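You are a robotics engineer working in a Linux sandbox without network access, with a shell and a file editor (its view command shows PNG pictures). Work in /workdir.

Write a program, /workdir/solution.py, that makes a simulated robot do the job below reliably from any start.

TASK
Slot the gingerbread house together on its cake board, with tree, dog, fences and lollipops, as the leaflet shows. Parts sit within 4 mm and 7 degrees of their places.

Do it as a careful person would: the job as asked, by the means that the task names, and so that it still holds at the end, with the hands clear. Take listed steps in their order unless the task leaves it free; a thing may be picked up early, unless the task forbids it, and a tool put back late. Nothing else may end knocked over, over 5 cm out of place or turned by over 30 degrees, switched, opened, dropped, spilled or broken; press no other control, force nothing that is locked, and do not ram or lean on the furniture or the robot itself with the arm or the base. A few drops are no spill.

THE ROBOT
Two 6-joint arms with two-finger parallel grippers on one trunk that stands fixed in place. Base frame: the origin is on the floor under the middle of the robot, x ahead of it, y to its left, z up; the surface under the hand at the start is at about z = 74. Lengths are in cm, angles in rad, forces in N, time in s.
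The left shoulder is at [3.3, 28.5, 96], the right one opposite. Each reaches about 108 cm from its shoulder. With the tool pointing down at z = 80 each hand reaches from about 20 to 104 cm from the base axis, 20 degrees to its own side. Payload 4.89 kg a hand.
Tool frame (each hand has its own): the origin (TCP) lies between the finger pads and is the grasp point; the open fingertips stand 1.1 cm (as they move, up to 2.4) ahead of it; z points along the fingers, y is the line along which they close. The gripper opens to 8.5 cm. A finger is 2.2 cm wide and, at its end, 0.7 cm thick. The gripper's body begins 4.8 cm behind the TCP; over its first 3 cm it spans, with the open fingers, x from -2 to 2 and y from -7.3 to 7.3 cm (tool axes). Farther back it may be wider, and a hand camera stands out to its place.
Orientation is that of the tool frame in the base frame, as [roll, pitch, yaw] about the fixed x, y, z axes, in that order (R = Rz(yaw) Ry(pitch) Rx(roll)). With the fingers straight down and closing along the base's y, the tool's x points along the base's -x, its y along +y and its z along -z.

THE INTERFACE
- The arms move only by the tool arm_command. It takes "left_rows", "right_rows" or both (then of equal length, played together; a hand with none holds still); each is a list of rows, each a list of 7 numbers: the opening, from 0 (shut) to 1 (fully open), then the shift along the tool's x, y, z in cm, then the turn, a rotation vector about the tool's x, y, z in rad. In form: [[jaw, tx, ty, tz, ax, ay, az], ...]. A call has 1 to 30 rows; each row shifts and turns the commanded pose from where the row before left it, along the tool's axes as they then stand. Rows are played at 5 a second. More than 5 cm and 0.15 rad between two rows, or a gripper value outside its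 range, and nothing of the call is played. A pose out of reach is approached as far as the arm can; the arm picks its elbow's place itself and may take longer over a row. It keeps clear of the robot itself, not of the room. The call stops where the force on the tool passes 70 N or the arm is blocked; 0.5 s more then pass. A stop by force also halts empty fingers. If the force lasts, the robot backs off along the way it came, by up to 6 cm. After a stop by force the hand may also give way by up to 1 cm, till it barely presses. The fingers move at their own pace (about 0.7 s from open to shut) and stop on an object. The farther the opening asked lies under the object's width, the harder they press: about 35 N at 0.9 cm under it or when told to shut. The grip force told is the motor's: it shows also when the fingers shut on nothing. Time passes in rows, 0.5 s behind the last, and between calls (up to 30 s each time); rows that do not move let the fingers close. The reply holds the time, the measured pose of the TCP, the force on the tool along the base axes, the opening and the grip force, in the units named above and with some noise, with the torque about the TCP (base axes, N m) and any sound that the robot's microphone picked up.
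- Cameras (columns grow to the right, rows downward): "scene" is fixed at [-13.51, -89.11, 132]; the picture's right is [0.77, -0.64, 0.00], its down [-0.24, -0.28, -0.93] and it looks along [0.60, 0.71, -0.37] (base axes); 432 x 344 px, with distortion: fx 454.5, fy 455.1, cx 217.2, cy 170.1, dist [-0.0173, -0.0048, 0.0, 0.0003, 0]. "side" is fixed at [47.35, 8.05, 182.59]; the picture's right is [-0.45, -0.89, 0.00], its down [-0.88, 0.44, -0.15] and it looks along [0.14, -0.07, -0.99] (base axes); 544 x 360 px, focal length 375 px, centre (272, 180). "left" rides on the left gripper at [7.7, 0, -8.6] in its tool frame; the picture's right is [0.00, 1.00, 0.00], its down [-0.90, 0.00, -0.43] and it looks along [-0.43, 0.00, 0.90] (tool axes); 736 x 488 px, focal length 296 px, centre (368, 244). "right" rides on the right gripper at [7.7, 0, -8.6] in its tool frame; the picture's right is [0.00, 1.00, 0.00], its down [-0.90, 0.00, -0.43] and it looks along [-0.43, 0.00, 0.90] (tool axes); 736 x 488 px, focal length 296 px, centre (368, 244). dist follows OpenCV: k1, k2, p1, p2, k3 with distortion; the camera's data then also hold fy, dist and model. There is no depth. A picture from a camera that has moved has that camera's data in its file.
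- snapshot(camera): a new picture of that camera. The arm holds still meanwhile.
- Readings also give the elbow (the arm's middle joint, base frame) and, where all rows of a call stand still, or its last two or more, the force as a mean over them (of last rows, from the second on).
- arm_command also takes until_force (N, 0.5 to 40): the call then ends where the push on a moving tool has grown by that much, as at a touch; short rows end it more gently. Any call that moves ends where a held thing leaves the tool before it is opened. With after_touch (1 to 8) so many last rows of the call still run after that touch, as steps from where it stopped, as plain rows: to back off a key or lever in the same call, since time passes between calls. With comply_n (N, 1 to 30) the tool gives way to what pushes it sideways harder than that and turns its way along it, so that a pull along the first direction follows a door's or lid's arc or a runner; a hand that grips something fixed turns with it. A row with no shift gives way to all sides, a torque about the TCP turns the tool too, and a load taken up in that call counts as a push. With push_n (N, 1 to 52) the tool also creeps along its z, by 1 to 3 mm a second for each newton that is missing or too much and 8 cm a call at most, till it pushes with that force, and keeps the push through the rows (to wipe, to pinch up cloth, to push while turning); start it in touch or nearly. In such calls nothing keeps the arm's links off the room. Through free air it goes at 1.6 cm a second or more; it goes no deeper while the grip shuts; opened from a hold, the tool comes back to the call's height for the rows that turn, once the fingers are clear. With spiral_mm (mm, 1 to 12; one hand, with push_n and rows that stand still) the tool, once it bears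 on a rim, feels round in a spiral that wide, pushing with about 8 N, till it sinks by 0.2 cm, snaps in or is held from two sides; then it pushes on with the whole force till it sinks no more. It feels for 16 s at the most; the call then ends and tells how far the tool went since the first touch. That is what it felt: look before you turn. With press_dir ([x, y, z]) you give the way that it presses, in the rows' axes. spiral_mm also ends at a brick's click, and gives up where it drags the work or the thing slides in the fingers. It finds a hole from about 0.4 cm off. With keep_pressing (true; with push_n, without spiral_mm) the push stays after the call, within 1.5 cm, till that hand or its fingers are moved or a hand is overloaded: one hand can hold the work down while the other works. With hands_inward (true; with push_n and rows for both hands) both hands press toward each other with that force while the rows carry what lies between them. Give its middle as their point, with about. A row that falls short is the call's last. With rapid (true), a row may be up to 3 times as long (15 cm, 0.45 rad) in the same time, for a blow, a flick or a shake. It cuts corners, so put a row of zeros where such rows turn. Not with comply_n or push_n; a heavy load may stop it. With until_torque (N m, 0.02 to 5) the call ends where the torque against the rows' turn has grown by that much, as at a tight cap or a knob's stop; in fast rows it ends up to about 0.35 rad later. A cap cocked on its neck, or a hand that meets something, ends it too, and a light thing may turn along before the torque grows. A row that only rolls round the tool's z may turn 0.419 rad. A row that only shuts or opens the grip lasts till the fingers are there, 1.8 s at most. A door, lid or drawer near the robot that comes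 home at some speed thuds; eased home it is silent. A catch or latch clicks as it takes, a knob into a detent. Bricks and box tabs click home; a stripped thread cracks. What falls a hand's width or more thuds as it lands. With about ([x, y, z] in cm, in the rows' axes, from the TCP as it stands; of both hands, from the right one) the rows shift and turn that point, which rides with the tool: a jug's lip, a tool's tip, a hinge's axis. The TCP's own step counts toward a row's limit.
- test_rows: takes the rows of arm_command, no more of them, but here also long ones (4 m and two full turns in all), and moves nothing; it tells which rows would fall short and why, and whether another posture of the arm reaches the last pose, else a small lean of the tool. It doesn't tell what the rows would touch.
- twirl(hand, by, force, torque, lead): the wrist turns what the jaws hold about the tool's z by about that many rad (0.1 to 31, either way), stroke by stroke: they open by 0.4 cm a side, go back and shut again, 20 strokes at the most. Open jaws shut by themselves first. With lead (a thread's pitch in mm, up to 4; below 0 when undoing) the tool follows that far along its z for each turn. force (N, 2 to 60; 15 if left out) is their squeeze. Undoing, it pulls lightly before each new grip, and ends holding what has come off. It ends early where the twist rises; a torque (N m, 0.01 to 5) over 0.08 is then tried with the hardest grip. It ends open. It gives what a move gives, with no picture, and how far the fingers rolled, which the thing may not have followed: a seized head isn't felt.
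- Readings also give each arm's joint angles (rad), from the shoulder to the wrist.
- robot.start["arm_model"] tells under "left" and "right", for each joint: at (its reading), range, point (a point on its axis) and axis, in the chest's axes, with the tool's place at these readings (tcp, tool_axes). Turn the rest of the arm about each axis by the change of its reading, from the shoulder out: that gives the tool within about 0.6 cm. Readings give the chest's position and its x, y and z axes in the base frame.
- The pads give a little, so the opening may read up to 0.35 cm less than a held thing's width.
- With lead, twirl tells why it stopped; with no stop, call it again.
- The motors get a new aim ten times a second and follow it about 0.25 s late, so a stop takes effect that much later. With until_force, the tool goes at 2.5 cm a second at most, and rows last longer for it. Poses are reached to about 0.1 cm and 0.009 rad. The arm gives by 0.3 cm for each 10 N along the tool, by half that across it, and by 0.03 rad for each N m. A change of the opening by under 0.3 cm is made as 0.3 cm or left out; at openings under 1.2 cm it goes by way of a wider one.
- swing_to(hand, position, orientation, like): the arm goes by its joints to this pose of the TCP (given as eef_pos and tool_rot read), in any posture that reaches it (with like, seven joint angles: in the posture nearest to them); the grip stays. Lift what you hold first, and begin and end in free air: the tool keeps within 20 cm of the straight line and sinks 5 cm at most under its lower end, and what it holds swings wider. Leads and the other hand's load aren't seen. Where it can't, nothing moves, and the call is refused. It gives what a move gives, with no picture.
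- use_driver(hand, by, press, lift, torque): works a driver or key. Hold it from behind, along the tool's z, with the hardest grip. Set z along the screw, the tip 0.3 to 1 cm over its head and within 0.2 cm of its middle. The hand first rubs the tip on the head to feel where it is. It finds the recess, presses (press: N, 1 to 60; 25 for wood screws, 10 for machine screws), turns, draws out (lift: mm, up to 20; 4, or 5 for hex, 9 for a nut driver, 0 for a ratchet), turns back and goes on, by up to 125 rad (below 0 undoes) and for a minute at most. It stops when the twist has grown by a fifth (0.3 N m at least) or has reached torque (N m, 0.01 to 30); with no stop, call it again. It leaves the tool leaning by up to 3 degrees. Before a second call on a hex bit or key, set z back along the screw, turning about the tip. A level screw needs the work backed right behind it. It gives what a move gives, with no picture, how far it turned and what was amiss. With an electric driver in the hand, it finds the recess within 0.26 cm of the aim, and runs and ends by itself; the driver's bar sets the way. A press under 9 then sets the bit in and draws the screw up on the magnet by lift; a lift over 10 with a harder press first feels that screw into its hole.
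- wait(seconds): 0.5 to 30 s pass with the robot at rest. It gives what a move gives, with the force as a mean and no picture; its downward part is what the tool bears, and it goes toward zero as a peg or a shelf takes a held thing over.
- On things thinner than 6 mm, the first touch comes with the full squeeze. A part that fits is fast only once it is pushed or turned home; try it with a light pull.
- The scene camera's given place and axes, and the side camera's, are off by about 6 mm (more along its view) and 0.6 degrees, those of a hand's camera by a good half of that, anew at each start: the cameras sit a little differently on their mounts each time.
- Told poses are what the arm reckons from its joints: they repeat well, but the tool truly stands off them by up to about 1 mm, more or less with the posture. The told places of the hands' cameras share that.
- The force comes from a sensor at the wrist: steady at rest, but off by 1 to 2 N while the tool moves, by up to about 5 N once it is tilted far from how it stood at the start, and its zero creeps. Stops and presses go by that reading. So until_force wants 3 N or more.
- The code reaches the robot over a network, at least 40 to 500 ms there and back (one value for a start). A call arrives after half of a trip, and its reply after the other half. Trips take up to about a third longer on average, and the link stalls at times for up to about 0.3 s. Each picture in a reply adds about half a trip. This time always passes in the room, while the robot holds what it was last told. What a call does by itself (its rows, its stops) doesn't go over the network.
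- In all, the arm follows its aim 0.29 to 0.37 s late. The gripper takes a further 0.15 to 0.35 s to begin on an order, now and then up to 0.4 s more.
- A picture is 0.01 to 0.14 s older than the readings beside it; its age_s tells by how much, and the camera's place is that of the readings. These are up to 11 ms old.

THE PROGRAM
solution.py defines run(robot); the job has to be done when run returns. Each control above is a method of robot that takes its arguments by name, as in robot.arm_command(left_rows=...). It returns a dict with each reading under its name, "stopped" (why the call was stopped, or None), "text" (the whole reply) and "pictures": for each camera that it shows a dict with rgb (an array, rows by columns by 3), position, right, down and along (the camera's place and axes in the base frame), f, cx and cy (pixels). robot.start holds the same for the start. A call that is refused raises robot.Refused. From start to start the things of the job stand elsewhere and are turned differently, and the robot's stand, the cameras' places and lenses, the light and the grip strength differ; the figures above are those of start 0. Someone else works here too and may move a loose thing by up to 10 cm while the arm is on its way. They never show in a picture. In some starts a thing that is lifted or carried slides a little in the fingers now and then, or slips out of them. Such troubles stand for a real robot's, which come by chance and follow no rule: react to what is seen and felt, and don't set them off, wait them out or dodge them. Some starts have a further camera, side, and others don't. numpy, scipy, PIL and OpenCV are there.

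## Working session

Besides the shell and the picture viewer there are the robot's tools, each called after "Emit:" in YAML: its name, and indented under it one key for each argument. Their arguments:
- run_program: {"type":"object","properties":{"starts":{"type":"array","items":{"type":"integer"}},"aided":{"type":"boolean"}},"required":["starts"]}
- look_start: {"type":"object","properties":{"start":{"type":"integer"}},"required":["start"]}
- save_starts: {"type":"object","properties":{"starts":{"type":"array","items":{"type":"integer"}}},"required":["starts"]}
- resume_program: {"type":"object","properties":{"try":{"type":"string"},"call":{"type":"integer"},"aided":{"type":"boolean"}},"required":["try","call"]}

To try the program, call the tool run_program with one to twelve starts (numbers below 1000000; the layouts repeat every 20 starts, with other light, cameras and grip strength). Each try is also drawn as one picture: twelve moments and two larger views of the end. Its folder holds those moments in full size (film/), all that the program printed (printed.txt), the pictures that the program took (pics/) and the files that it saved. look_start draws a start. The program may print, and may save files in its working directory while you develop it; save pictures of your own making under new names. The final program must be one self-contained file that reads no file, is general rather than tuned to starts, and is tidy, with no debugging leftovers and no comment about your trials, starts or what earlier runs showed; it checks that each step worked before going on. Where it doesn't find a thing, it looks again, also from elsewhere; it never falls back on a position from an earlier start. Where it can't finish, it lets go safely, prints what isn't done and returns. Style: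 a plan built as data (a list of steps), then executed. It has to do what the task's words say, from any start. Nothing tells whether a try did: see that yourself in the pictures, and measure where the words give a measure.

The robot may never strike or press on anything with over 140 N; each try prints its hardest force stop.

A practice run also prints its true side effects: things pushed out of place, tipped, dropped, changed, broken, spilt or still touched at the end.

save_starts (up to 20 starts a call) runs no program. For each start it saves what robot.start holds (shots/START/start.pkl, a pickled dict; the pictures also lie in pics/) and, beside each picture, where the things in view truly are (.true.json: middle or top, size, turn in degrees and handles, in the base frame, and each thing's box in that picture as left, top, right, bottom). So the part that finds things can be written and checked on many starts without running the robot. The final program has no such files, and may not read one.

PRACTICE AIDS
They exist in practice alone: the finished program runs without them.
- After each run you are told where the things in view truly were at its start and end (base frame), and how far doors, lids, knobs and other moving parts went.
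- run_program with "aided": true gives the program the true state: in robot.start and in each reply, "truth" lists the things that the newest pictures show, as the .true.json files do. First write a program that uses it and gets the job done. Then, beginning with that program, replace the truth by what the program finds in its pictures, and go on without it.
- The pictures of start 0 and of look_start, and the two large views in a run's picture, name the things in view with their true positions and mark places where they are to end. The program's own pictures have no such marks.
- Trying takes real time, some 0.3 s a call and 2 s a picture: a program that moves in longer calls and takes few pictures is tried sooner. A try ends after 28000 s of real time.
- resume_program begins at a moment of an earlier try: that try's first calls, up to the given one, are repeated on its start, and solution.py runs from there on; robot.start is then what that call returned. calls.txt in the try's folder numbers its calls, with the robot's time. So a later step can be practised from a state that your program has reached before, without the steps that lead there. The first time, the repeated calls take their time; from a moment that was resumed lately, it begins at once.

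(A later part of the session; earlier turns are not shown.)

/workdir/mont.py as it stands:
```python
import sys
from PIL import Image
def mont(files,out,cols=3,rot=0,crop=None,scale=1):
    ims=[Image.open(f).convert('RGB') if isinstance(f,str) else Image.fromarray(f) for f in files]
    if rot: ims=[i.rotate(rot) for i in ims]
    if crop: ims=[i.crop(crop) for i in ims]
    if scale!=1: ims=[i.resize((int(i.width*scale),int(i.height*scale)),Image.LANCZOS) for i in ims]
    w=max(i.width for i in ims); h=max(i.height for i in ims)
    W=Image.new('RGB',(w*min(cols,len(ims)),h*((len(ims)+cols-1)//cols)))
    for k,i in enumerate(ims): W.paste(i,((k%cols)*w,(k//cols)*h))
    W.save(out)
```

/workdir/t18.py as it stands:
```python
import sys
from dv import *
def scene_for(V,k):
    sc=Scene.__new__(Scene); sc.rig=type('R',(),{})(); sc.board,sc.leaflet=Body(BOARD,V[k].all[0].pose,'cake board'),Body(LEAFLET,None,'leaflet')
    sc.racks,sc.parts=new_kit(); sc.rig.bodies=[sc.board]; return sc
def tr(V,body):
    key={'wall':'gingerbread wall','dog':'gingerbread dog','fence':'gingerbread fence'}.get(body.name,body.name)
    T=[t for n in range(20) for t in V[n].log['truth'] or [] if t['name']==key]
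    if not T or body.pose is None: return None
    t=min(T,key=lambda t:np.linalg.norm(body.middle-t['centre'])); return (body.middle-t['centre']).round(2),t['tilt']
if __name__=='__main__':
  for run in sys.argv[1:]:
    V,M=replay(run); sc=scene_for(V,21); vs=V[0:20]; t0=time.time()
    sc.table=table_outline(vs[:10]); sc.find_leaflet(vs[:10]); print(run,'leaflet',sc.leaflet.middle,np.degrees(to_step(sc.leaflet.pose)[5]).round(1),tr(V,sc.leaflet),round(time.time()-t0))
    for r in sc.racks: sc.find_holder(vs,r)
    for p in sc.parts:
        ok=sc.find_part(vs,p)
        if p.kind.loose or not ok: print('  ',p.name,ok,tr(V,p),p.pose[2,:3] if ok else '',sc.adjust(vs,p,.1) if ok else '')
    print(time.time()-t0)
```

Emit:
run_program:
  starts: [1,2,3,4,5,12]
  aided: true

```text
start 1: the program ran to its end; ended at 2903 s after 1102 calls; force stops 0; side effects: none; picture: runs/019_start1/film.png
truly, at the start (base frame, cm): cake board middle [63.6, 2.1, 75.3], turned -84.0 degrees; window gable middle [75.5, 30.3, 81.1], turned -99.0 degrees; door gable middle [70.6, 31.0, 81.1], turned -99.0 degrees; gingerbread wall middle [60.7, 32.5, 78.0], turned -99.0 degrees; gingerbread wall middle [65.6, 31.8, 78.0], turned -99.0 degrees; roof panel middle [47.3, 36.5, 75.3], turned 54.0 degrees; roof panel middle [43.2, -25.8, 75.3], turned -179.0 degrees; peppermint stick middle [63.6, -29.2, 76.6], turned 8.0 degrees; forked tree half middle [75.0, -23.8, 78.7], turned -82.0 degrees; pointed tree half middle [76.0, -31.5, 79.2], turned -82.0 degrees; gingerbread dog middle [71.5, -28.0, 77.8], turned -82.0 degrees; gingerbread fence middle [67.1, -24.8, 76.7], turned -82.0 degrees; gingerbread fence middle [68.1, -32.6, 76.7], turned -82.0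 degrees; red lollipop middle [53.3, -36.9, 74.5], turned 25.0 degrees; yellow lollipop middle [79.8, -8.7, 74.5], turned -172.0 degrees; biscuit rack middle [68.1, 31.4, 75.0], turned -99.0 degrees
truly, at the end (base frame, cm): cake board middle [63.5, 2.0, 75.3], turned -84.0 degrees; window gable middle [70.9, -3.3, 81.8], turned 96.0 degrees; door gable middle [63.0, -4.1, 81.8], turned 96.0 degrees; gingerbread wall middle [66.4, 1.8, 80.1], turned -174.0 degrees; gingerbread wall middle [67.5, -9.3, 80.1], turned -174.0 degrees; roof panel middle [66.4, 0.6, 86.9], turned 96.0 degrees; roof panel middle [67.4, -8.1, 86.9], turned 96.0 degrees; peppermint stick middle [67.0, -3.7, 89.3], turned 96.0 degrees; forked tree half middle [67.5, 13.0, 79.4], turned 96.0 degrees; pointed tree half middle [67.5, 13.1, 81.3], turned 6.0 degrees; gingerbread dog middle [60.5, 9.4, 78.6], turned -84.0 degrees; gingerbread fence middle [54.8, 6.1, 77.5], turned 97.0 degrees; gingerbread fence middle [54.1, 12.9, 77.5], turned 97.0 degrees; red lollipop middle [55.9, -0.5, 78.9], turned 102.0 degrees; yellow lollipop middle [56.9, -9.2, 78.9], turned 97.0 degrees
dog: the dog isn't in its seat
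red lollipop: the right hand met something on its way to the red lollipop
red lollipop: the red lollipop isn't where it was
red lollipop: the left hand didn't get hold of the red lollipop
the red lollipop has left the fingers
red lollipop: the left hand didn't get hold of the red lollipop
the red lollipop has left the fingers
red lollipop: no grip takes the red lollipop to its seat
red lollipop: the red lollipop hasn't gone home
yellow lollipop: the yellow lollipop isn't where it was
The gingerbread house is finished.

start 2: the program ran to its end; ended at 3667 s after 1336 calls; force stops 0; side effects: none; picture: runs/019_start2/film.png
truly, at the start (base frame, cm): cake board middle [68.8, 13.6, 75.3], turned 177.0 degrees; window gable middle [82.6, 40.6, 81.1], turned -82.0 degrees; door gable middle [77.7, 39.8, 81.1], turned -82.0 degrees; gingerbread wall middle [67.8, 38.4, 78.0], turned -82.0 degrees; gingerbread wall middle [72.7, 39.1, 78.0], turned -82.0 degrees; roof panel middle [53.2, 43.5, 75.3], turned -36.0 degrees; roof panel middle [50.4, -25.4, 75.3], turned 36.0 degrees; peppermint stick middle [69.3, -6.3, 74.7], turned 21.0 degrees; forked tree half middle [74.5, -16.6, 78.7], turned -90.0 degrees; pointed tree half middle [74.5, -24.4, 79.2], turned -90.0 degrees; gingerbread dog middle [70.5, -20.3, 77.8], turned -90.0 degrees; gingerbread fence middle [66.5, -16.6, 76.7], turned -90.0 degrees; gingerbread fence middle [66.5, -24.4, 76.7], turned -90.0 degrees; red lollipop middle [63.4, -37.0, 74.5], turned 28.0 degrees; yellow lollipop middle [79.2, -33.8, 74.5], turned 73.0 degrees; biscuit rack middle [75.2, 39.5, 75.0], turned -82.0 degrees
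truly, at the end (base frame, cm): cake board middle [68.8, 13.6, 75.3], turned 177.0 degrees; window gable middle [62.4, 7.2, 81.8], turned 177.0 degrees; door gable middle [62.9, 15.1, 81.8], turned 177.0 degrees; gingerbread wall middle [68.2, 10.8, 80.1], turned 87.0 degrees; gingerbread wall middle [57.1, 11.5, 80.1], turned 87.0 degrees; roof panel middle [58.2, 11.3, 86.9], turned 177.0 degrees; roof panel middle [67.0, 10.9, 86.9], turned 177.0 degrees; peppermint stick middle [62.6, 11.1, 89.3], turned -3.0 degrees; forked tree half middle [79.0, 7.8, 79.4], turned 176.0 degrees; pointed tree half middle [79.0, 7.8, 81.3], turned -94.0 degrees; gingerbread dog middle [76.5, 15.3, 78.6], turned 177.0 degrees; gingerbread fence middle [74.3, 21.5, 77.5], turned -3.0 degrees; gingerbread fence middle [81.1, 21.0, 77.5], turned -3.0 degrees; red lollipop middle [49.0, -5.6, 74.5], turned 110.0 degrees; yellow lollipop middle [79.2, -33.8, 74.5], turned 73.0 degrees
red lollipop: the red lollipop doesn't stay still in the fingers
red lollipop: the red lollipop doesn't stay still in the fingers
red lollipop: the red lollipop doesn't stay still in the fingers
red lollipop: the red lollipop can't be made out in the fingers
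red lollipop: the red lollipop can't be made out in the fingers
red lollipop: the red lollipop can't be made out in the fingers
red lollipop: the red lollipop doesn't stay still in the fingers
red lollipop: the red lollipop doesn't stay still in the fingers
Stopping: the red lollipop can't be set in
Not done: red lollipop, yellow lollipop

start 3: the program ran to its end; ended at 2309 s after 811 calls; force stops 0; side effects: none; picture: runs/019_start3/film.png
truly, at the start (base frame, cm): cake board middle [61.8, 4.3, 75.3], turned -93.0 degrees; window gable middle [78.2, 34.6, 81.1], turned -94.0 degrees; door gable middle [73.2, 34.9, 81.1], turned -94.0 degrees; gingerbread wall middle [63.2, 35.6, 78.0], turned -94.0 degrees; gingerbread wall middle [68.2, 35.2, 78.0], turned -94.0 degrees; roof panel middle [50.8, 34.5, 75.3], turned 34.0 degrees; roof panel middle [51.6, -34.1, 75.3], turned -20.0 degrees; peppermint stick middle [69.5, -37.6, 74.7], turned 103.0 degrees; forked tree half middle [75.9, -21.3, 78.7], turned -92.0 degrees; pointed tree half middle [75.6, -29.1, 79.2], turned -92.0 degrees; gingerbread dog middle [71.8, -24.8, 77.8], turned -92.0 degrees; gingerbread fence middle [67.9, -21.0, 76.7], turned -92.0 degrees; gingerbread fence middle [67.6, -28.8, 76.7], turned -92.0 degrees; red lollipop middle [82.9, 3.1, 74.5], turned -58.0 degrees; yellow lollipop middle [85.8, -9.3, 74.5], turned 1.0 degrees; biscuit rack middle [71.7, -25.0, 75.0], turned -92.0 degrees
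truly, at the end (base frame, cm): cake board middle [61.8, 4.3, 75.3], turned -93.0 degrees; window gable middle [68.3, -2.0, 81.8], turned 87.0 degrees; door gable middle [60.3, -1.7, 81.8], turned 87.0 degrees; gingerbread wall middle [64.5, 3.7, 80.1], turned 177.0 degrees; gingerbread wall middle [64.1, -7.5, 80.1], turned 177.0 degrees; roof panel middle [64.5, 2.5, 86.9], turned 87.0 degrees; roof panel middle [64.0, -6.2, 86.9], turned -93.0 degrees; peppermint stick middle [64.3, -1.9, 89.3], turned 87.0 degrees; forked tree half middle [67.5, 14.5, 79.4], turned -92.0 degrees; pointed tree half middle [67.6, 14.4, 81.3], turned 177.0 degrees; gingerbread dog middle [60.0, 12.1, 78.6], turned -93.0 degrees; gingerbread fence middle [53.9, 9.6, 77.5], turned -93.0 degrees; gingerbread fence middle [54.2, 16.5, 77.5], turned -93.0 degrees; red lollipop middle [53.9, 3.1, 78.9], turned 90.0 degrees; yellow lollipop middle [53.5, -5.7, 78.9], turned 87.0 degrees
The gingerbread house is finished.

start 4: the program ran to its end; ended at 3053 s after 1126 calls; force stops 0; side effects: none; picture: runs/019_start4/film.png
truly, at the start (base frame, cm): cake board middle [63.4, 1.9, 75.3], turned 170.0 degrees; window gable middle [82.8, 29.8, 81.1], turned -114.0 degrees; door gable middle [78.2, 31.9, 81.1], turned -114.0 degrees; gingerbread wall middle [69.1, 35.9, 78.0], turned -114.0 degrees; gingerbread wall middle [73.7, 33.9, 78.0], turned -114.0 degrees; roof panel middle [53.2, 27.7, 75.3], turned -24.0 degrees; roof panel middle [54.0, -20.9, 75.3], turned 174.0 degrees; peppermint stick middle [57.5, -36.2, 74.7], turned 175.0 degrees; forked tree half middle [82.0, -23.1, 78.7], turned -82.0 degrees; pointed tree half middle [83.0,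 -30.8, 79.2], turned -82.0 degrees; gingerbread dog middle [78.5, -27.3, 77.8], turned -82.0 degrees; gingerbread fence middle [74.0, -24.2, 76.7], turned -82.0 degrees; gingerbread fence middle [75.1, -31.9, 76.7], turned -82.0 degrees; red lollipop middle [64.6, -19.3, 74.5], turned 138.0 degrees; yellow lollipop middle [86.2, -8.2, 74.5], turned 40.0 degrees; biscuit rack middle [76.0, 32.9, 75.0], turned -114.0 degrees
truly, at the end (base frame, cm): cake board middle [63.4, 1.9, 75.3], turned 170.0 degrees; window gable middle [56.2, -3.7, 81.8], turned 170.0 degrees; door gable middle [57.7, 4.2, 81.8], turned 170.0 degrees; gingerbread wall middle [62.5, -0.8, 80.1], turned 80.0 degrees; gingerbread wall middle [51.4, 1.3, 80.1], turned 79.0 degrees; roof panel middle [61.3, -0.6, 86.9], turned -10.0 degrees; roof panel middle [52.6, 1.1, 86.9], turned 170.0 degrees; peppermint stick middle [57.0, 0.3, 89.3], turned -10.0 degrees; forked tree half middle [72.8, -5.1, 79.4], turned -11.0 degrees; pointed tree half middle [72.9, -5.2, 81.3], turned 79.0 degrees; gingerbread dog middle [71.4, 2.7, 78.6], turned 170.0 degrees; gingerbread fence middle [69.8, 9.1, 77.5], turned -10.0 degrees; gingerbread fence middle [76.5, 7.8, 77.5], turned -10.0 degrees; red lollipop middle [63.4, 9.9, 78.9], turned 169.0 degrees; yellow lollipop middle [56.1, -23.1, 74.5], turned -178.0 degrees
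red lollipop: the red lollipop hasn't gone home
yellow lollipop: the yellow lollipop can't be made out in the fingers
yellow lollipop: the yellow lollipop can't be made out in the fingers
yellow lollipop: the yellow lollipop can't be made out in the fingers
yellow lollipop: the yellow lollipop hasn't gone home
yellow lollipop: the yellow lollipop can't be made out in the fingers
yellow lollipop: the yellow lollipop hasn't gone home
yellow lollipop: the yellow lollipop hasn't gone home
yellow lollipop: the yellow lollipop can't be made out in the fingers
Stopping: the yellow lollipop can't be set in
Not done: yellow lollipop

start 5: the program ran to its end; ended at 2279 s after 878 calls; force stops 0; side effects: none; picture: runs/019_start5/film.png
truly, at the start (base frame, cm): cake board middle [63.6, 2.4, 75.3], turned 176.0 degrees; window gable middle [77.7, 27.3, 81.1], turned -91.0 degrees; door gable middle [72.7, 27.4, 81.1], turned -91.0 degrees; gingerbread wall middle [62.7, 27.5, 78.0], turned -91.0 degrees; gingerbread wall middle [67.7, 27.4, 78.0], turned -91.0 degrees; roof panel middle [47.8, 26.7, 75.3], turned -58.0 degrees; roof panel middle [44.6, -32.8, 75.3], turned -156.0 degrees; peppermint stick middle [79.6, -21.8, 74.7], turned -5.0 degrees; forked tree half middle [69.5, -21.6, 78.7], turned -90.0 degrees; pointed tree half middle [69.5, -29.4, 79.2], turned -90.0 degrees; gingerbread dog middle [65.5, -25.3, 77.8], turned -90.0 degrees; gingerbread fence middle [61.5, -21.6, 76.7], turned -90.0 degrees; gingerbread fence middle [61.5, -29.4, 76.7], turned -90.0 degrees; red lollipop middle [44.6, -16.0, 74.5], turned 9.0 degrees; yellow lollipop middle [54.2, -29.5, 74.5], turned -14.0 degrees; biscuit rack middle [70.2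, 27.4, 75.0], turned -91.0 degrees
truly, at the end (base frame, cm): cake board middle [63.6, 2.4, 75.3], turned 176.0 degrees; window gable middle [57.1, -3.8, 81.8], turned -5.0 degrees; door gable middle [57.7, 4.1, 81.8], turned -4.0 degrees; gingerbread wall middle [63.0, -0.3, 80.1], turned -94.0 degrees; gingerbread wall middle [51.7, 0.6, 80.1], turned -95.0 degrees; roof panel middle [61.7, -0.2, 86.9], turned -4.0 degrees; roof panel middle [53.0, 0.5, 86.9], turned 176.0 degrees; peppermint stick middle [57.4, 0.2, 89.3], turned -4.0 degrees; forked tree half middle [73.7, -3.5, 79.4], turned 176.0 degrees; pointed tree half middle [73.8, -3.5, 81.3], turned 86.0 degrees; gingerbread dog middle [71.4, 4.1, 78.6], turned 176.0 degrees; gingerbread fence middle [69.1, 10.3, 77.5], turned -5.0 degrees; gingerbread fence middle [75.9, 9.7, 77.5], turned -4.0 degrees; red lollipop middle [62.6, 10.4, 78.9], turned -3.0 degrees; yellow lollipop middle [54.0, 11.2, 78.9], turned 177.0 degrees
The gingerbread house is finished.

start 12: the program ran to its end; ended at 554 s after 231 calls; force stops 0; side effects: none; picture: runs/019_start12/film.png
truly, at the start (base frame, cm): cake board middle [79.1, -10.5, 75.3], turned 4.0 degrees; window gable middle [93.4, 23.4, 81.1], turned -87.0 degrees; door gable middle [88.4, 23.2, 81.1], turned -87.0 degrees; gingerbread wall middle [78.4, 22.6, 78.0], turned -87.0 degrees; gingerbread wall middle [83.4, 22.9, 78.0], turned -87.0 degrees; roof panel middle [65.2, 18.2, 75.3], turned 23.0 degrees; roof panel middle [61.5, -32.0, 75.3], turned -158.0 degrees; peppermint stick middle [77.2, -46.2, 74.7], turned -98.0 degrees; forked tree half middle [84.4, -31.2, 78.7], turned -88.0 degrees; pointed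 tree half middle [84.6, -39.0, 79.2], turned -88.0 degrees; gingerbread dog middle [80.5, -35.0, 77.8], turned -88.0 degrees; gingerbread fence middle [76.4, -31.4, 76.7], turned -88.0 degrees; gingerbread fence middle [76.6, -39.2, 76.7], turned -88.0 degrees; red lollipop middle [91.7, -35.2, 74.5], turned 171.0 degrees; yellow lollipop middle [98.2, -35.9, 74.5], turned -36.0 degrees; biscuit rack middle [80.5, -35.2, 75.0], turned -88.0 degrees
truly, at the end (base frame, cm): cake board middle [79.1, -10.5, 75.3], turned 4.0 degrees; window gable middle [84.5, -3.3, 81.8], turned 4.0 degrees; door gable middle [85.1, -11.3, 81.8], turned 4.0 degrees; gingerbread wall middle [64.6, 39.1, 77.5], turned 0.0 degrees; gingerbread wall middle [83.1, 22.9, 78.0], turned -87.0 degrees; roof panel middle [65.2, 18.2, 75.3], turned 23.0 degrees; roof panel middle [61.5, -32.0, 75.3], turned -158.0 degrees; peppermint stick middle [77.2, -46.2, 74.7], turned -98.0 degrees; forked tree half middle [84.4, -31.2, 78.7], turned -88.0 degrees; pointed tree half middle [84.6, -39.0, 79.2], turned -88.0 degrees; gingerbread dog middle [80.5, -35.0, 77.8], turned -88.0 degrees; gingerbread fence middle [76.4, -31.4, 76.7], turned -88.0 degrees; gingerbread fence middle [76.6, -39.2, 76.7], turned -88.0 degrees; red lollipop middle [91.7, -35.2, 74.5], turned 171.0 degrees; yellow lollipop middle [98.2, -35.9, 74.5], turned -36.0 degrees
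wall: the left hand didn't get there: it fell short
wall: the wall has slid in the fingers
wall: no grip takes the wall to its seat
wall: no grip takes the wall to its seat
wall: no grip takes the wall to its seat
wall: no grip takes the wall to its seat
wall: no grip takes the wall to its seat
wall: no grip takes the wall to its seat
Stopping: the wall can't be set in
Not done: wall, wall, roof panel, roof panel, peppermint stick, forked tree half, pointed tree half, dog, fence, fence, red lollipop, yellow lollipop
```

```bash
cd /workdir; cat mock_a.txt; cd runs/019_start12; awk '/carry_out wall/{f=1} f' trace.txt | cut -c1-190 | head -60
```

```text
START 8 red lo[r/0:1.7+1.9 l/19:0.8+0.0] yellow[r/36:1.0+1.9 r/54:2.1+0.0]The gingerbread house is finished.
calls 493 pics 146 sim 1156 cpu 109
START 9 red lo[l/36:1.6+1.9 l/56:2.6+0.0] yellow[r/0:1.8+1.9 l/20:0.7+0.0]The gingerbread house is finished.
calls 521 pics 147 sim 1263 cpu 263
START 10 pepper[r/14:0.5+1.3 r/15:0.5+1.5] red lo[r/36:2.0+1.9 l/43:2.3+0.0] yellow[r/0:1.7+1.9 l/20:0.7+0.0]The gingerbread house is finished.
calls 506 pics 150 sim 1176 cpu 94
START 11 roof p[r/29:2.4+0.0 r/31:2.3+0.0] red lo[r/0:1.1+1.9 l/39:1.8+0.0] yellow[r/45:1.5+1.9 r/45:1.7+0.0]The gingerbread house is finished.
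calls 481 pics 146 sim 1077 cpu 92
START 12 wall[l/38:3.1+0.0 r/18:2.3+0.0] roof p[r/45:4.8+0.0 r/21:4.2+0.0] pepper[r/0:1.0+1.9 r/0:1.1+1.7] red lo[r/0:2.2+1.9 l/19:1.3+0.0] yellow[r/36:1.0+1.9 r/54:2.1+0.0]The gingerbread house is finished.
calls 503 pics 148 sim 1153 cpu 96
START 13 pepper[l/56:2.9+0.0 l/14:1.1+1.5] red lo[r/36:1.0+1.9 r/54:2.1+0.0] yellow[r/45:1.5+1.9 r/45:1.6+0.0]The gingerbread house is finished.
calls 473 pics 144 sim 1103 cpu 86
START 14 roof p[l/29:2.6+0.0 l/16:2.3+0.0] pepper[r/0:0.1+1.3 r/0:0.4+1.7] red lo[r/36:1.0+1.9 r/54:2.2+0.0] yellow[r/54:2.4+2.0 r/36:1.5+0.0]The gingerbread house is finished.
calls 478 pics 144 sim 1081 cpu 82
START 15 pepper[r/0:0.2+1.7 r/0:0.0+1.7] red lo[l/45:1.6+1.9 l/45:1.5+0.0] yellow[r/54:2.7+1.9 r/36:1.4+0.0]The gingerbread house is finished.
calls 499 pics 144 sim 1151 cpu 86
START 16 red lo[r/54:3.0+1.9 r/40:2.1+0.0] yellow[r/25:1.5+1.9 l/40:2.1+0.0]The gingerbread house is finished.
calls 490 pics 147 sim 1137 cpu 100
START 17 red lo[r/36:2.1+1.9 r/63:3.7+0.0] yellow[r/45:2.4+1.9 r/48:2.1+0.0]The gingerbread house is finished.
calls 473 pics 142 sim 1079 cpu 112
START 18 red lo[r/25:0.5+1.9 r/65:3.0+0.0] yellow[r/45:1.5+1.9 r/45:1.7+0.0]The gingerbread house is finished.
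calls 479 pics 143 sim 1119 cpu 113
[196] carry_out wall t=454 cpu=76
[196]  locate wall
[200]   has_moved house rack
[200]    fit [39, 40] house rack 428/456=0.94 [ 0.02 -0.05 -0.02][ 0. 0. -0.]
[200]    -> False
[200]   fit [39, 40] house rack 428/458=0.93 [ 0.02 -0.05 -0.01][ 0. 0. -0.]
[200]   fit [39, 40] wall 163/194=0.84 [ 0.07 0.03 -0.04][ 0.6 -0.3 -0.1]
[200]   -> [78.42 22.58 77.72] vs truth [ 0.02 -0.02 -0.28] tilt 0
[200]  stances
[200]   -> l/38:w0.7:3.1+0.0 r/18:w0.7:2.3+0.0
[203]  has_moved wall
[203]   fit [41] wall 62/66=0.94 [-0.06 -0.09 0.14][-0.3 1.4 -0.2]
[203]   -> False
[203]  grasp wall left
[205]   -> width 0.68 grip 5.4 [-1.6 -0.3  0.7]
[206]  stances
[206]   -> l:w0.7:0.0+0.0 r/18:w0.7:2.3+0.0
[206]  hand_over wall
[208]   TROUBLE the left hand didn't get there: it fell short
[208]  recover
[209]  stances
[209]   -> l:w0.7:0.0+0.0 r/18:w0.7:2.3+0.0
[209]  hand_over wall
[216]   gauge wall
[216]    fit [42, 43, 44] wall 223/292=0.76 [-0.4 -0.  0.64][ 0.5 0.3 -0.1]
[216]    -> vs truth [-0.04  0.04 -0.06] tilt 27
[216]   TROUBLE the wall has slid in the fingers
[216]  recover
[217]  stances
[217]   TROUBLE no grip takes the wall to its seat
[217]  recover
[218]  stances
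[218]   TROUBLE no grip takes the wall to its seat
[218]  recover
[219]  stances
[219]   TROUBLE no grip takes the wall to its seat
[219]  recover
[220]  stances
[220]   TROUBLE no grip takes the wall to its seat
[220]  recover
[221]  stances
[221]   TROUBLE no grip takes the wall to its seat
[221]  recover
[222]  stances
[222]   TROUBLE no grip takes the wall to its seat
[222]  recover
[223]  TROUBLE the wall can't be set in
[225] cmd left {'until_force': 4} pos [65.98 39.07 84.81] F [ 0.2  1.3 -1. ] w 0.68 | stopped in row 12 (left hand): the force on the tool changed | 
[231] end cpu 92.365107698
```

```bash
cd /workdir/runs/019_start2; awk '/carry_out red/{f=1} f' trace.txt | grep -v "fit \[" | cut -c1-170 | head -90
```

```text
[802] carry_out red lollipop t=1964 cpu=167
[802]  locate red lollipop
[807]   -> [ 63.37 -37.    74.5 ] vs truth [-0.03 -0.   -0.  ] tilt 90
[807]  stances
[807]   -> r/0:w3.0:1.7+1.9 l/19:w3.0:0.8+0.0
[811]  has_moved red lollipop
[811]   -> False
[811]  grasp red lollipop right
[813]   -> width 2.96 grip 2.8 [-0.4 -0.7  0.7]
[814]  stances
[814]   -> r:w3.0:0.0+0.0 l/19:w3.0:0.8+0.0
[814]  hand_over red lollipop
[823]   gauge red lollipop
[823]    -> vs truth [ 0.01  0.03 -0.08] tilt 63
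[825]   grasp red lollipop left
[827]    -> width 3.09 grip 4.1 [-1.9  1.5 -1.5]
[832]  stances
[832]   -> l:w3.0:0.0+0.0 l/19:w3.0:0.8+0.0
[832]  set_in red lollipop
[842]   gauge red lollipop
[842]    has_moved cake board
[842]     -> False
[842]    -> vs truth [ 0.02 -0.06 -0.13] tilt 4
[842]   -> False
[842]  stances
[842]   -> l:w3.0:0.0+0.0 l/23:w3.0:0.9+0.0
[842]  set_in red lollipop
[856]   gauge red lollipop
[856]    has_moved cake board
[856]     -> False
[856]    -> vs truth [-0.25  0.7  -0.8 ] tilt 0
[856]   -> False
[856]  stances
[856]   -> l:w3.0:0.0+0.0 l/21:w3.0:0.9+0.0
[856]  set_in red lollipop
[865]   gauge red lollipop
[865]    has_moved cake board
[865]     -> False
[865]    -> vs truth [-0.09  0.22 -0.48] tilt 2
[865]   -> False
[865]  stances
[865]   -> l:w3.0:0.0+0.0 l/22:w3.0:0.9+0.0
[865]  set_in red lollipop
[878]   gauge red lollipop
[878]    has_moved cake board
[878]     -> False
[878]    -> vs truth [ 0.02 -0.   -0.1 ] tilt 4
[878]   -> False
[878]  stances
[878]   -> l:w3.0:0.0+0.0 l/23:w3.0:0.9+0.0
[878]  set_in red lollipop
[891]   gauge red lollipop
[891]    has_moved cake board
[891]     -> False
[891]    -> vs truth [-0.07  0.28  0.11] tilt 0
[891]   -> False
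[891]  recover
[892]  stances
[892]   -> l:w3.0:0.0+0.0 l/23:w3.0:0.9+0.0
[892]  set_in red lollipop
[902]   gauge red lollipop
[902]    has_moved cake board
[902]     -> False
[902]    -> vs truth [-0.18  0.38 -0.56] tilt 9
[902]   -> False
[902]  stances
[902]   -> l:w3.0:0.0+0.0 l/21:w3.0:0.9+0.0
[902]  set_in red lollipop
[911]   gauge red lollipop
[911]    has_moved cake board
[911]     -> False
[911]    -> vs truth [ 0.13 -0.36  0.04] tilt 3
[911]   -> False
[911]  stances
[911]   -> l:w3.0:0.0+0.0 l/21:w3.0:0.9+0.0
[911]  set_in red lollipop
[924]   gauge red lollipop
[924]    has_moved cake board
[924]     -> False
[924]    -> vs truth [-0.23  0.52 -0.71] tilt 7
[924]   -> False
[924]  stances
[924]   -> l:w3.0:0.0+0.0 l/21:w3.0:0.9+0.0
[924]  set_in red lollipop
[935]   gauge red lollipop
[935]    has_moved cake board
[935]     -> False
[935]    -> vs truth [-0.06  0.04 -0.02] tilt 3
[935]   -> False
[935]  stances
```

```bash
cd /workdir && cat dv.py t19.py; awk '/carry_out red/{f=1} f' runs/019_start2/trace.txt | sed -n '28,75p' | cut -c1-150
```

```text
import pickle,time,glob,json
from lib import *
from mont import mont
from base import rpy2R
np.set_printoptions(precision=3,suppress=True,linewidth=170)
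def campose(c):
    M=np.stack([c['right'],c['down'],c['along']],1); u,_,vt=np.linalg.svd(M); return pose(u@vt,c['position'])
def old_views(path,mounts=None):
    L=pickle.load(open(path,'rb')); V=[]; mounts=mounts or {}
    for l in L:
        h=l['cam']; tools={k:pose(rpy2R(l['last'][k+'_tool_rot']),l['last'][k+'_eef_pos']) for k in('left','right')}
        l['m']=inverse(tools[h])@campose(l['pic'])
        if h not in mounts: mounts[h]=Mount(l['m']); mounts[h].nom=l['m']
        tools[h]=campose(l['pic'])@inverse(mounts[h].nom)
        v=View(h,l['pic'],tools,{k:l['last'][k+'_grip_width'] for k in tools},mounts[h]); v.tag=l['tag']; v.truth=l['truth']; v.m=l['m']; V.append(v)
    for h in mounts: mounts[h].balance([v.rgb for v in V if v.hand==h][:5])
    return V,mounts
def draw(view,bodies,others=(),scale=2,reach=2,crop=None,grip=False):
    im=cv2.resize(view.rgb.astype(np.uint8),None,fx=scale,fy=scale,interpolation=cv2.INTER_CUBIC)
    allb=list(bodies)+[o for o in others if o not in bodies]; P=[]
    for b in bodies:
        idx=visible_edges(view,b,allb)
        if not len(idx): continue
        px,n,_=edge_pixels(view,b,idx); off,sc=find_edges(view,px,n,b.solid.tones[idx],b.solid.edges[idx,12]>0,reach); P.append(px)
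        for p,o,s in zip(px,off,sc):
            c=(0,255,0) if s>.2 and abs(o)<.6 else (255,255,0) if s>.2 and abs(o)<1.2 else (255,0,255)
            cv2.circle(im,tuple(int(x) for x in ((p+.5)*scale-.5)*16),int(16*max(1,scale/3)),c,-1,cv2.LINE_AA,4)
    if grip:
        for h in view.tools:
            for p in view.project(carry(view.where(Body(None,np.eye(4),hand=h)),gripper(view.openings[h]).outline)):
                if view.framed(p): cv2.circle(im,tuple(int(x) for x in (p+.5)*scale),1,(0,255,255),-1)
    if crop=='auto' and P:
        P=np.vstack(P); a=np.maximum(P.min(0)-15,0)*scale; b=(P.max(0)+15)*scale; im=im[int(a[1]):int(b[1]),int(a[0]):int(b[0])]
    elif crop and crop!='auto': im=im[int(crop[1]*scale):int(crop[3]*scale),int(crop[0]*scale):int(crop[2]*scale)]
    return np.ascontiguousarray(im)
def side_residuals(views,body,others=(),reach=3):
    """median offset in cm of each outline side"""
    out={}
    for v in views:
        idx=visible_edges(v,body,[body]+list(others))
        if not len(idx): continue
        px,n,_=edge_pixels(v,body,idx); off,sc=find_edges(v,px,n,body.solid.tones[idx],body.solid.edges[idx,12]>0,reach)
        E=body.solid.edges[idx]; W=v.where(body)
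        gain=((v.project(carry(W,E[:,:3]+.01*E[:,9:12]))-px)*n).sum(1)/.01
        for e,o,s,g in zip(E,off,sc,gain):
            if s>.3 and g>4: out.setdefault((tuple(e[9:12].round(2)),round(float(e[:3]@e[9:12]),2)),[]).append((o/g,*e[:3]))
    return out
def rect(view,T,ur,vr,s,ax=(0,1)):
    from dev import grid
    u=np.arange(ur[0],ur[1],1/s); v=np.arange(vr[1],vr[0],-1/s)
    P=T[:3,3]+u[None,:,None]*T[:3,ax[0]]+v[:,None,None]*T[:3,ax[1]]
    m=view.project(P).astype(np.float32)
    return grid(cv2.remap(np.float32(view.rgb),m[...,0],m[...,1],cv2.INTER_CUBIC).clip(0,255).astype(np.uint8),ur,vr,s)
def cal0():
    V,M=old_views('runs/007_start0/log.pkl')
    for h in M:
        C=[v for v in V if v.tag=='cal' and v.hand==h]
        B=Body(BOARD,shift(63.7,10.2,76.6)@turn(9*DEG*Z))
        fit(C,{B:[.5,.5,.02,.003,.003,.02]},reaches=(16,16,8,4,2),mounts=[(M[h],[.5]*3+[.01]*3)])
        M[h].margin=.15
        fit(C,{B:[.5,.5,.02,.003,.003,.02]},reaches=(3,2),mounts=[(M[h],[.5]*3+[.01]*3)],loose_views={v:[.03]*3+[.0005]*3 for v in C})
    return V,M,B
def overlay(view,body,T,ur,vr,s,ax=(0,2)):
    im=rect(view,view.where(body)@T,ur,vr,s,ax)
    for p in body.solid.prisms:
        for r in p.rings:
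            if abs(p.basis[ax[0],0])+abs(p.basis[ax[1],1])>1.9:
                q=np.c_[(r[:,0]-ur[0])*s,(vr[1]-r[:,1])*s]
                cv2.polylines(im,[(q*16).astype(np.int32)],True,(255,255,255),1,cv2.LINE_AA,4)
    return im
def logs(run):
    """views of a devrun log, with nominal mounts in .nominal and logged mounts applied"""
    L=pickle.load(open(glob.glob(f'/workdir/runs/{run}')[0]+'/log.pkl','rb')); V=[]; M={}
    for l in L:
        h=l['hand']
        if h not in M: M[h]=Mount(l['mount'].copy()); M[h].nom=l['mount'].copy()
        im=cv2.imdecode(l['rgb'],cv2.IMREAD_COLOR)
        v=View(h,dict(rgb=im,f=l['f'],cx=368,cy=244),l['tools'],l['openings'],M[h]); v.log=l; v.number=len(V); V.append(v)
    for h in M: M[h].balance([v.rgb for v in V if v.hand==h][:3])
    return V,M
def u8(v): return v.rgb.astype(np.uint8)
RED,YELLOW=lollipop('red'),lollipop('yellow')
def truth_bodies(T):
    """upright parts, board, roofs and racks from truth"""
    out={}; P=lambda t,z: shift(*t['centre'][:2],z)@turn(t['yaw']*DEG*Z)
    for t in T:
        n=t['name']; k=n
        while k in out: k+="'"
        if n=='cake board': out[k]=Body(BOARD,P(t,76.6),k)
        elif 'gable' in n: out[k]=Body(GABLE,P(t,74.5),k)
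        elif 'wall' in n: out[k]=Body(WALL,P(t,74.5),k)
        elif 'roof' in n: out[k]=Body(ROOF,P(t,74),k)
        elif 'forked' in n: out[k]=Body(FORKED_HALF,P(t,74.5),k)
        elif 'pointed' in n: out[k]=Body(POINTED_HALF,P(t,74.5),k)
        elif 'dog' in n: out[k]=Body(DOG,P(t,74.5)@shift(.2,0,0),k)
        elif 'fence' in n: out[k]=Body(FENCE,P(t,74.5),k)
        elif n=='leaflet': out[k]=Body(LEAFLET,P(t,74)@turn(np.pi/2*Z)@shift(-9.65,0,0),k)
    out['house rack']=Body(HOUSE_RACK,out['door gable'].pose@shift(0,-2.5,1.5),'house rack')
    out['garden rack']=Body(GARDEN_RACK,out['gingerbread dog'].pose@shift(0,0,1.5),'garden rack')
    return out
def calibrated(run):
    V,M=logs(run); T=list(V[0].log['truth'])+[t for t in V[-1].log['truth'] if t['name']=='leaflet']
    B=truth_bodies(T); b=B['cake board']; C=V[:-1]
    d=doubt([.5,.5,.05,.003,.003,.02]); mm={M[h]:doubt([.5]*3+[.01]*3) for h in M}
    fit(C,{b:d},B.values(),(16,16,8,4,2),mounts=mm)
    for h in M: M[h].margin=.15
    return V,M,B,T
def replay(run):
    """views of a new-style devrun log; v.bodies are the bodies as believed at that time"""
    from PIL import Image
    d=glob.glob(f'/workdir/runs/{run}')[0]; L=pickle.load(open(d+'/log.pkl','rb')); M={}
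    racks,parts=new_kit(); solids=[BOARD,LEAFLET]+[b.solid for b in racks+parts]
    files=sorted([f for f in glob.glob(d+'/pics/*.png') if 'scene' not in f and 'side' not in f],key=lambda f:(int(f.split('/')[-1].split('_')[0]),f))
    for l in L: M[l['hand']]=Mount(l['mount'].copy(),.15,l['gains']); M[l['hand']].nom=l['nominal']
    class Lazy:
        def __len__(s): return len(L)
        def __getitem__(s,k):
            if not isinstance(k,int): return [s[i] for i in (range(len(L))[k] if isinstance(k,slice) else k)]
            l=L[k]; h=l['hand']; assert h in files[k]
            v=View(h,dict(rgb=np.array(Image.open(files[k]).convert('RGB')),f=l['f'],cx=368,cy=244),l['tools'],l['openings'],M[h]); v.log=l; v.number=k
            v.all={i:Body(solids[i],p,n,hd) for i,n,p,hd,known in l['bodies']}; v.bodies=[v.all[i] for i,n,p,hd,known in l['bodies'] if known]
            return v
    return Lazy(),M
from dv import *
from t18 import scene_for
def test(run,ids,pinch,name):
    V,M=replay(run); vs=V[ids]; w=V[ids[-1]]; sc=scene_for(V,21)
    b=[b for b in w.bodies if b.hand][0]; kind=[p for p in sc.parts if p.name==b.name][0]
    kind.take(b.hand,Grip(inverse(b.pose),pinch,0,pinch is FACES,True))
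    sc.rig.bodies=[x for x in w.bodies if x is not b]+[kind]; sc.board=w.all[0]; p0=kind.pose
    t0=time.time()
    try: sc.gauge(vs,kind)
    except Trouble as e: print(e)
    q=kind.pose; m=fit(vs,{kind:doubt([1e-4]*6)},sc.rig.bodies,(2,))[kind]
    W=w.tools[b.hand]@q; mid=carry(W,kind.solid.middle)
    t=min([t for t in w.log['truth'] if name in t['name']],key=lambda t:np.linalg.norm(mid-t['centre']))
    s=to_step(inverse(p0)@q)
    print(ids,m,round(m.share,2),kind.squash,s[:3].round(2),np.degrees(s[3:]).round(1),'err',(mid-t['centre']).round(2),'tilt',round(np.degrees(np.arccos(W[2,2])),1),t['tilt'],round(time.time()-t0,1))
for ids in ([63,64],[65,66,67],[78,79,80],[81,82],[83,84,85]): test('018_start0',ids,KNOB,'roof')
for ids in ([158,159,160],[161,162,163],[164,165],[167,168,169],[171,172,173]): test('018_start0',ids,RIM,'red')
[832]  set_in red lollipop
[842]   gauge red lollipop
[842]    has_moved cake board
[842]     fit [157, 158, 159] cake board 364/417=0.87 [0.04 0.08 0.03][-0.1 0.1 0. ]
[842]     -> False
[842]    fit [157, 158, 159] red lollipop 115/172=0.67 [0.35 0.45 0.17][ 3. -3.  2.5]
[842]    fit [157, 158, 159] red lollipop 104/175=0.59 [ 0.01 -0.01 -0.06][-0.6 -0.3 1.3] cake board 353/412=0.86 [0.03 0.09 0.03][-0. 0. 0.]
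[842]    -> vs truth [ 0.02 -0.06 -0.13] tilt 4
[842]   -> False
[842]  stances
[842]   -> l:w3.0:0.0+0.0 l/23:w3.0:0.9+0.0
[842]  set_in red lollipop
[856]   gauge red lollipop
[856]    has_moved cake board
[856]     fit [160, 161, 162] cake board 242/315=0.77 [ 0.01 -0.  0.02][-0.1 -0.  0. ]
[856]     -> False
[856]    fit [160, 161, 162] red lollipop 75/155=0.48 [-0.06 0.46 -0.45][-0.1 -0.6 -1.9]
[856]    fit [160, 161, 162] red lollipop 60/122=0.49 [-1.29 2.97 0.13][22.6 13.2 -8.8]
[856]    fit [160, 161, 162] red lollipop 76/156=0.49 [-0.36 0.44 -1.2 ][ 0.4 -0.9 -2.8]
[856]    fit [160, 161, 162] red lollipop 17/107=0.16 [ 0.25 -0.83 -0.33][-6. -3.8 2.6]
[856]    fit [160, 161, 162] red lollipop 68/153=0.44 [ 0.34 -0.12 -0.46][ 2.1 -5.1 -4.2]
[856]    fit [160, 161, 162] red lollipop 57/155=0.37 [-0.78 1.8 -0.15][11.7 7.4 -3.9]
[856]    fit [160, 161, 162] red lollipop 52/151=0.34 [-0.42 1.6  0.57][10.9 6.6 -2.6]
[856]    fit [160, 161, 162] red lollipop 50/146=0.34 [ 0.12 0.28 -0.63][-2.6 -2.9 -3.4]
[856]    fit [160, 161, 162] red lollipop 20/101=0.20 [ 0.58 -0.17 -0.28][-0.1 -6.8 2.9]
[856]    fit [160, 161, 162] red lollipop 97/152=0.64 [-0.26 1.2 -0.36][13.1 0.9 -5.8]
[856]    fit [160, 161, 162] red lollipop 69/152=0.45 [ 0.28 -0.48 -0.5 ][-8.4 -4.2 0.1]
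[856]    fit [160, 161, 162] red lollipop 82/149=0.55 [-0.26 -0.06 0.19][-6.  3.7 -0.7]
[856]    fit [160, 161, 162] red lollipop 49/144=0.34 [-0.76 0.58 -0.73][ 4.6 4.8 -5.3]
[856]    fit [160, 161, 162] red lollipop 63/157=0.40 [-0.03 0.33 -0.7 ][ -1.8 -1.4 -14.6]
[856]    fit [160, 161, 162] red lollipop 62/143=0.43 [-0.65 -0.19 -0.43][ 0.7 4.1 -0.7]
[856]    fit [160, 161, 162] red lollipop 58/153=0.38 [-0.41 3.26 0.34][24.3 4.5 -3.4]
[856]    fit [160, 161, 162] red lollipop 39/146=0.27 [-0.06 2.2  0.52][14.3 2.5 1. ]
[856]    fit [160, 161, 162] red lollipop 56/155=0.36 [-0.65 3.44 -0.26][25.1 5.3 -6.9]
[856]    fit [160, 161, 162] red lollipop 21/99=0.21 [ 0.95 0.33 -0.25][ 3.7 -10.  -0.7]
[856]    fit [160, 161, 162] red lollipop 35/140=0.25 [-0.36 1.41 -0.46][11.9 1.1 -8.5]
[856]    fit [160, 161, 162] red lollipop 65/144=0.45 [ 0.08 -1.62 -0.33][-18.2 -1.9  6. ]
[856]    fit [160, 161, 162] red lollipop 50/98=0.51 [-2.17 0.52 -0.44][ 2.2 18.8 1.5]
[856]    fit [160, 161, 162] red lollipop 38/113=0.34 [-1.49 0.08 -0.36][ 1.4 13.1 1. ]
[856]    fit [160, 161, 162] red lollipop 35/78=0.45 [-1.94 0.76 -0.2 ][ 4.3 17.9 -1.7]
[856]    fit [160, 161, 162] red lollipop 29/92=0.32 [-0.28 0.22 -0.42][ 2.7 1.5 -4.3]
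[856]    fit [160, 161, 162] red lollipop 93/155=0.60 [-0.02 0.06 -0.16][-0.6 -0.2 -0.1] cake board 244/329=0.74 [0.05 0.03 0.09][-0. -0. -0.]
[856]    -> vs truth [-0.25  0.7  -0.8 ] tilt 0
[856]   -> False
[856]  stances
[856]   -> l:w3.0:0.0+0.0 l/21:w3.0:0.9+0.0
[856]  set_in red lollipop
[865]   gauge red lollipop
```

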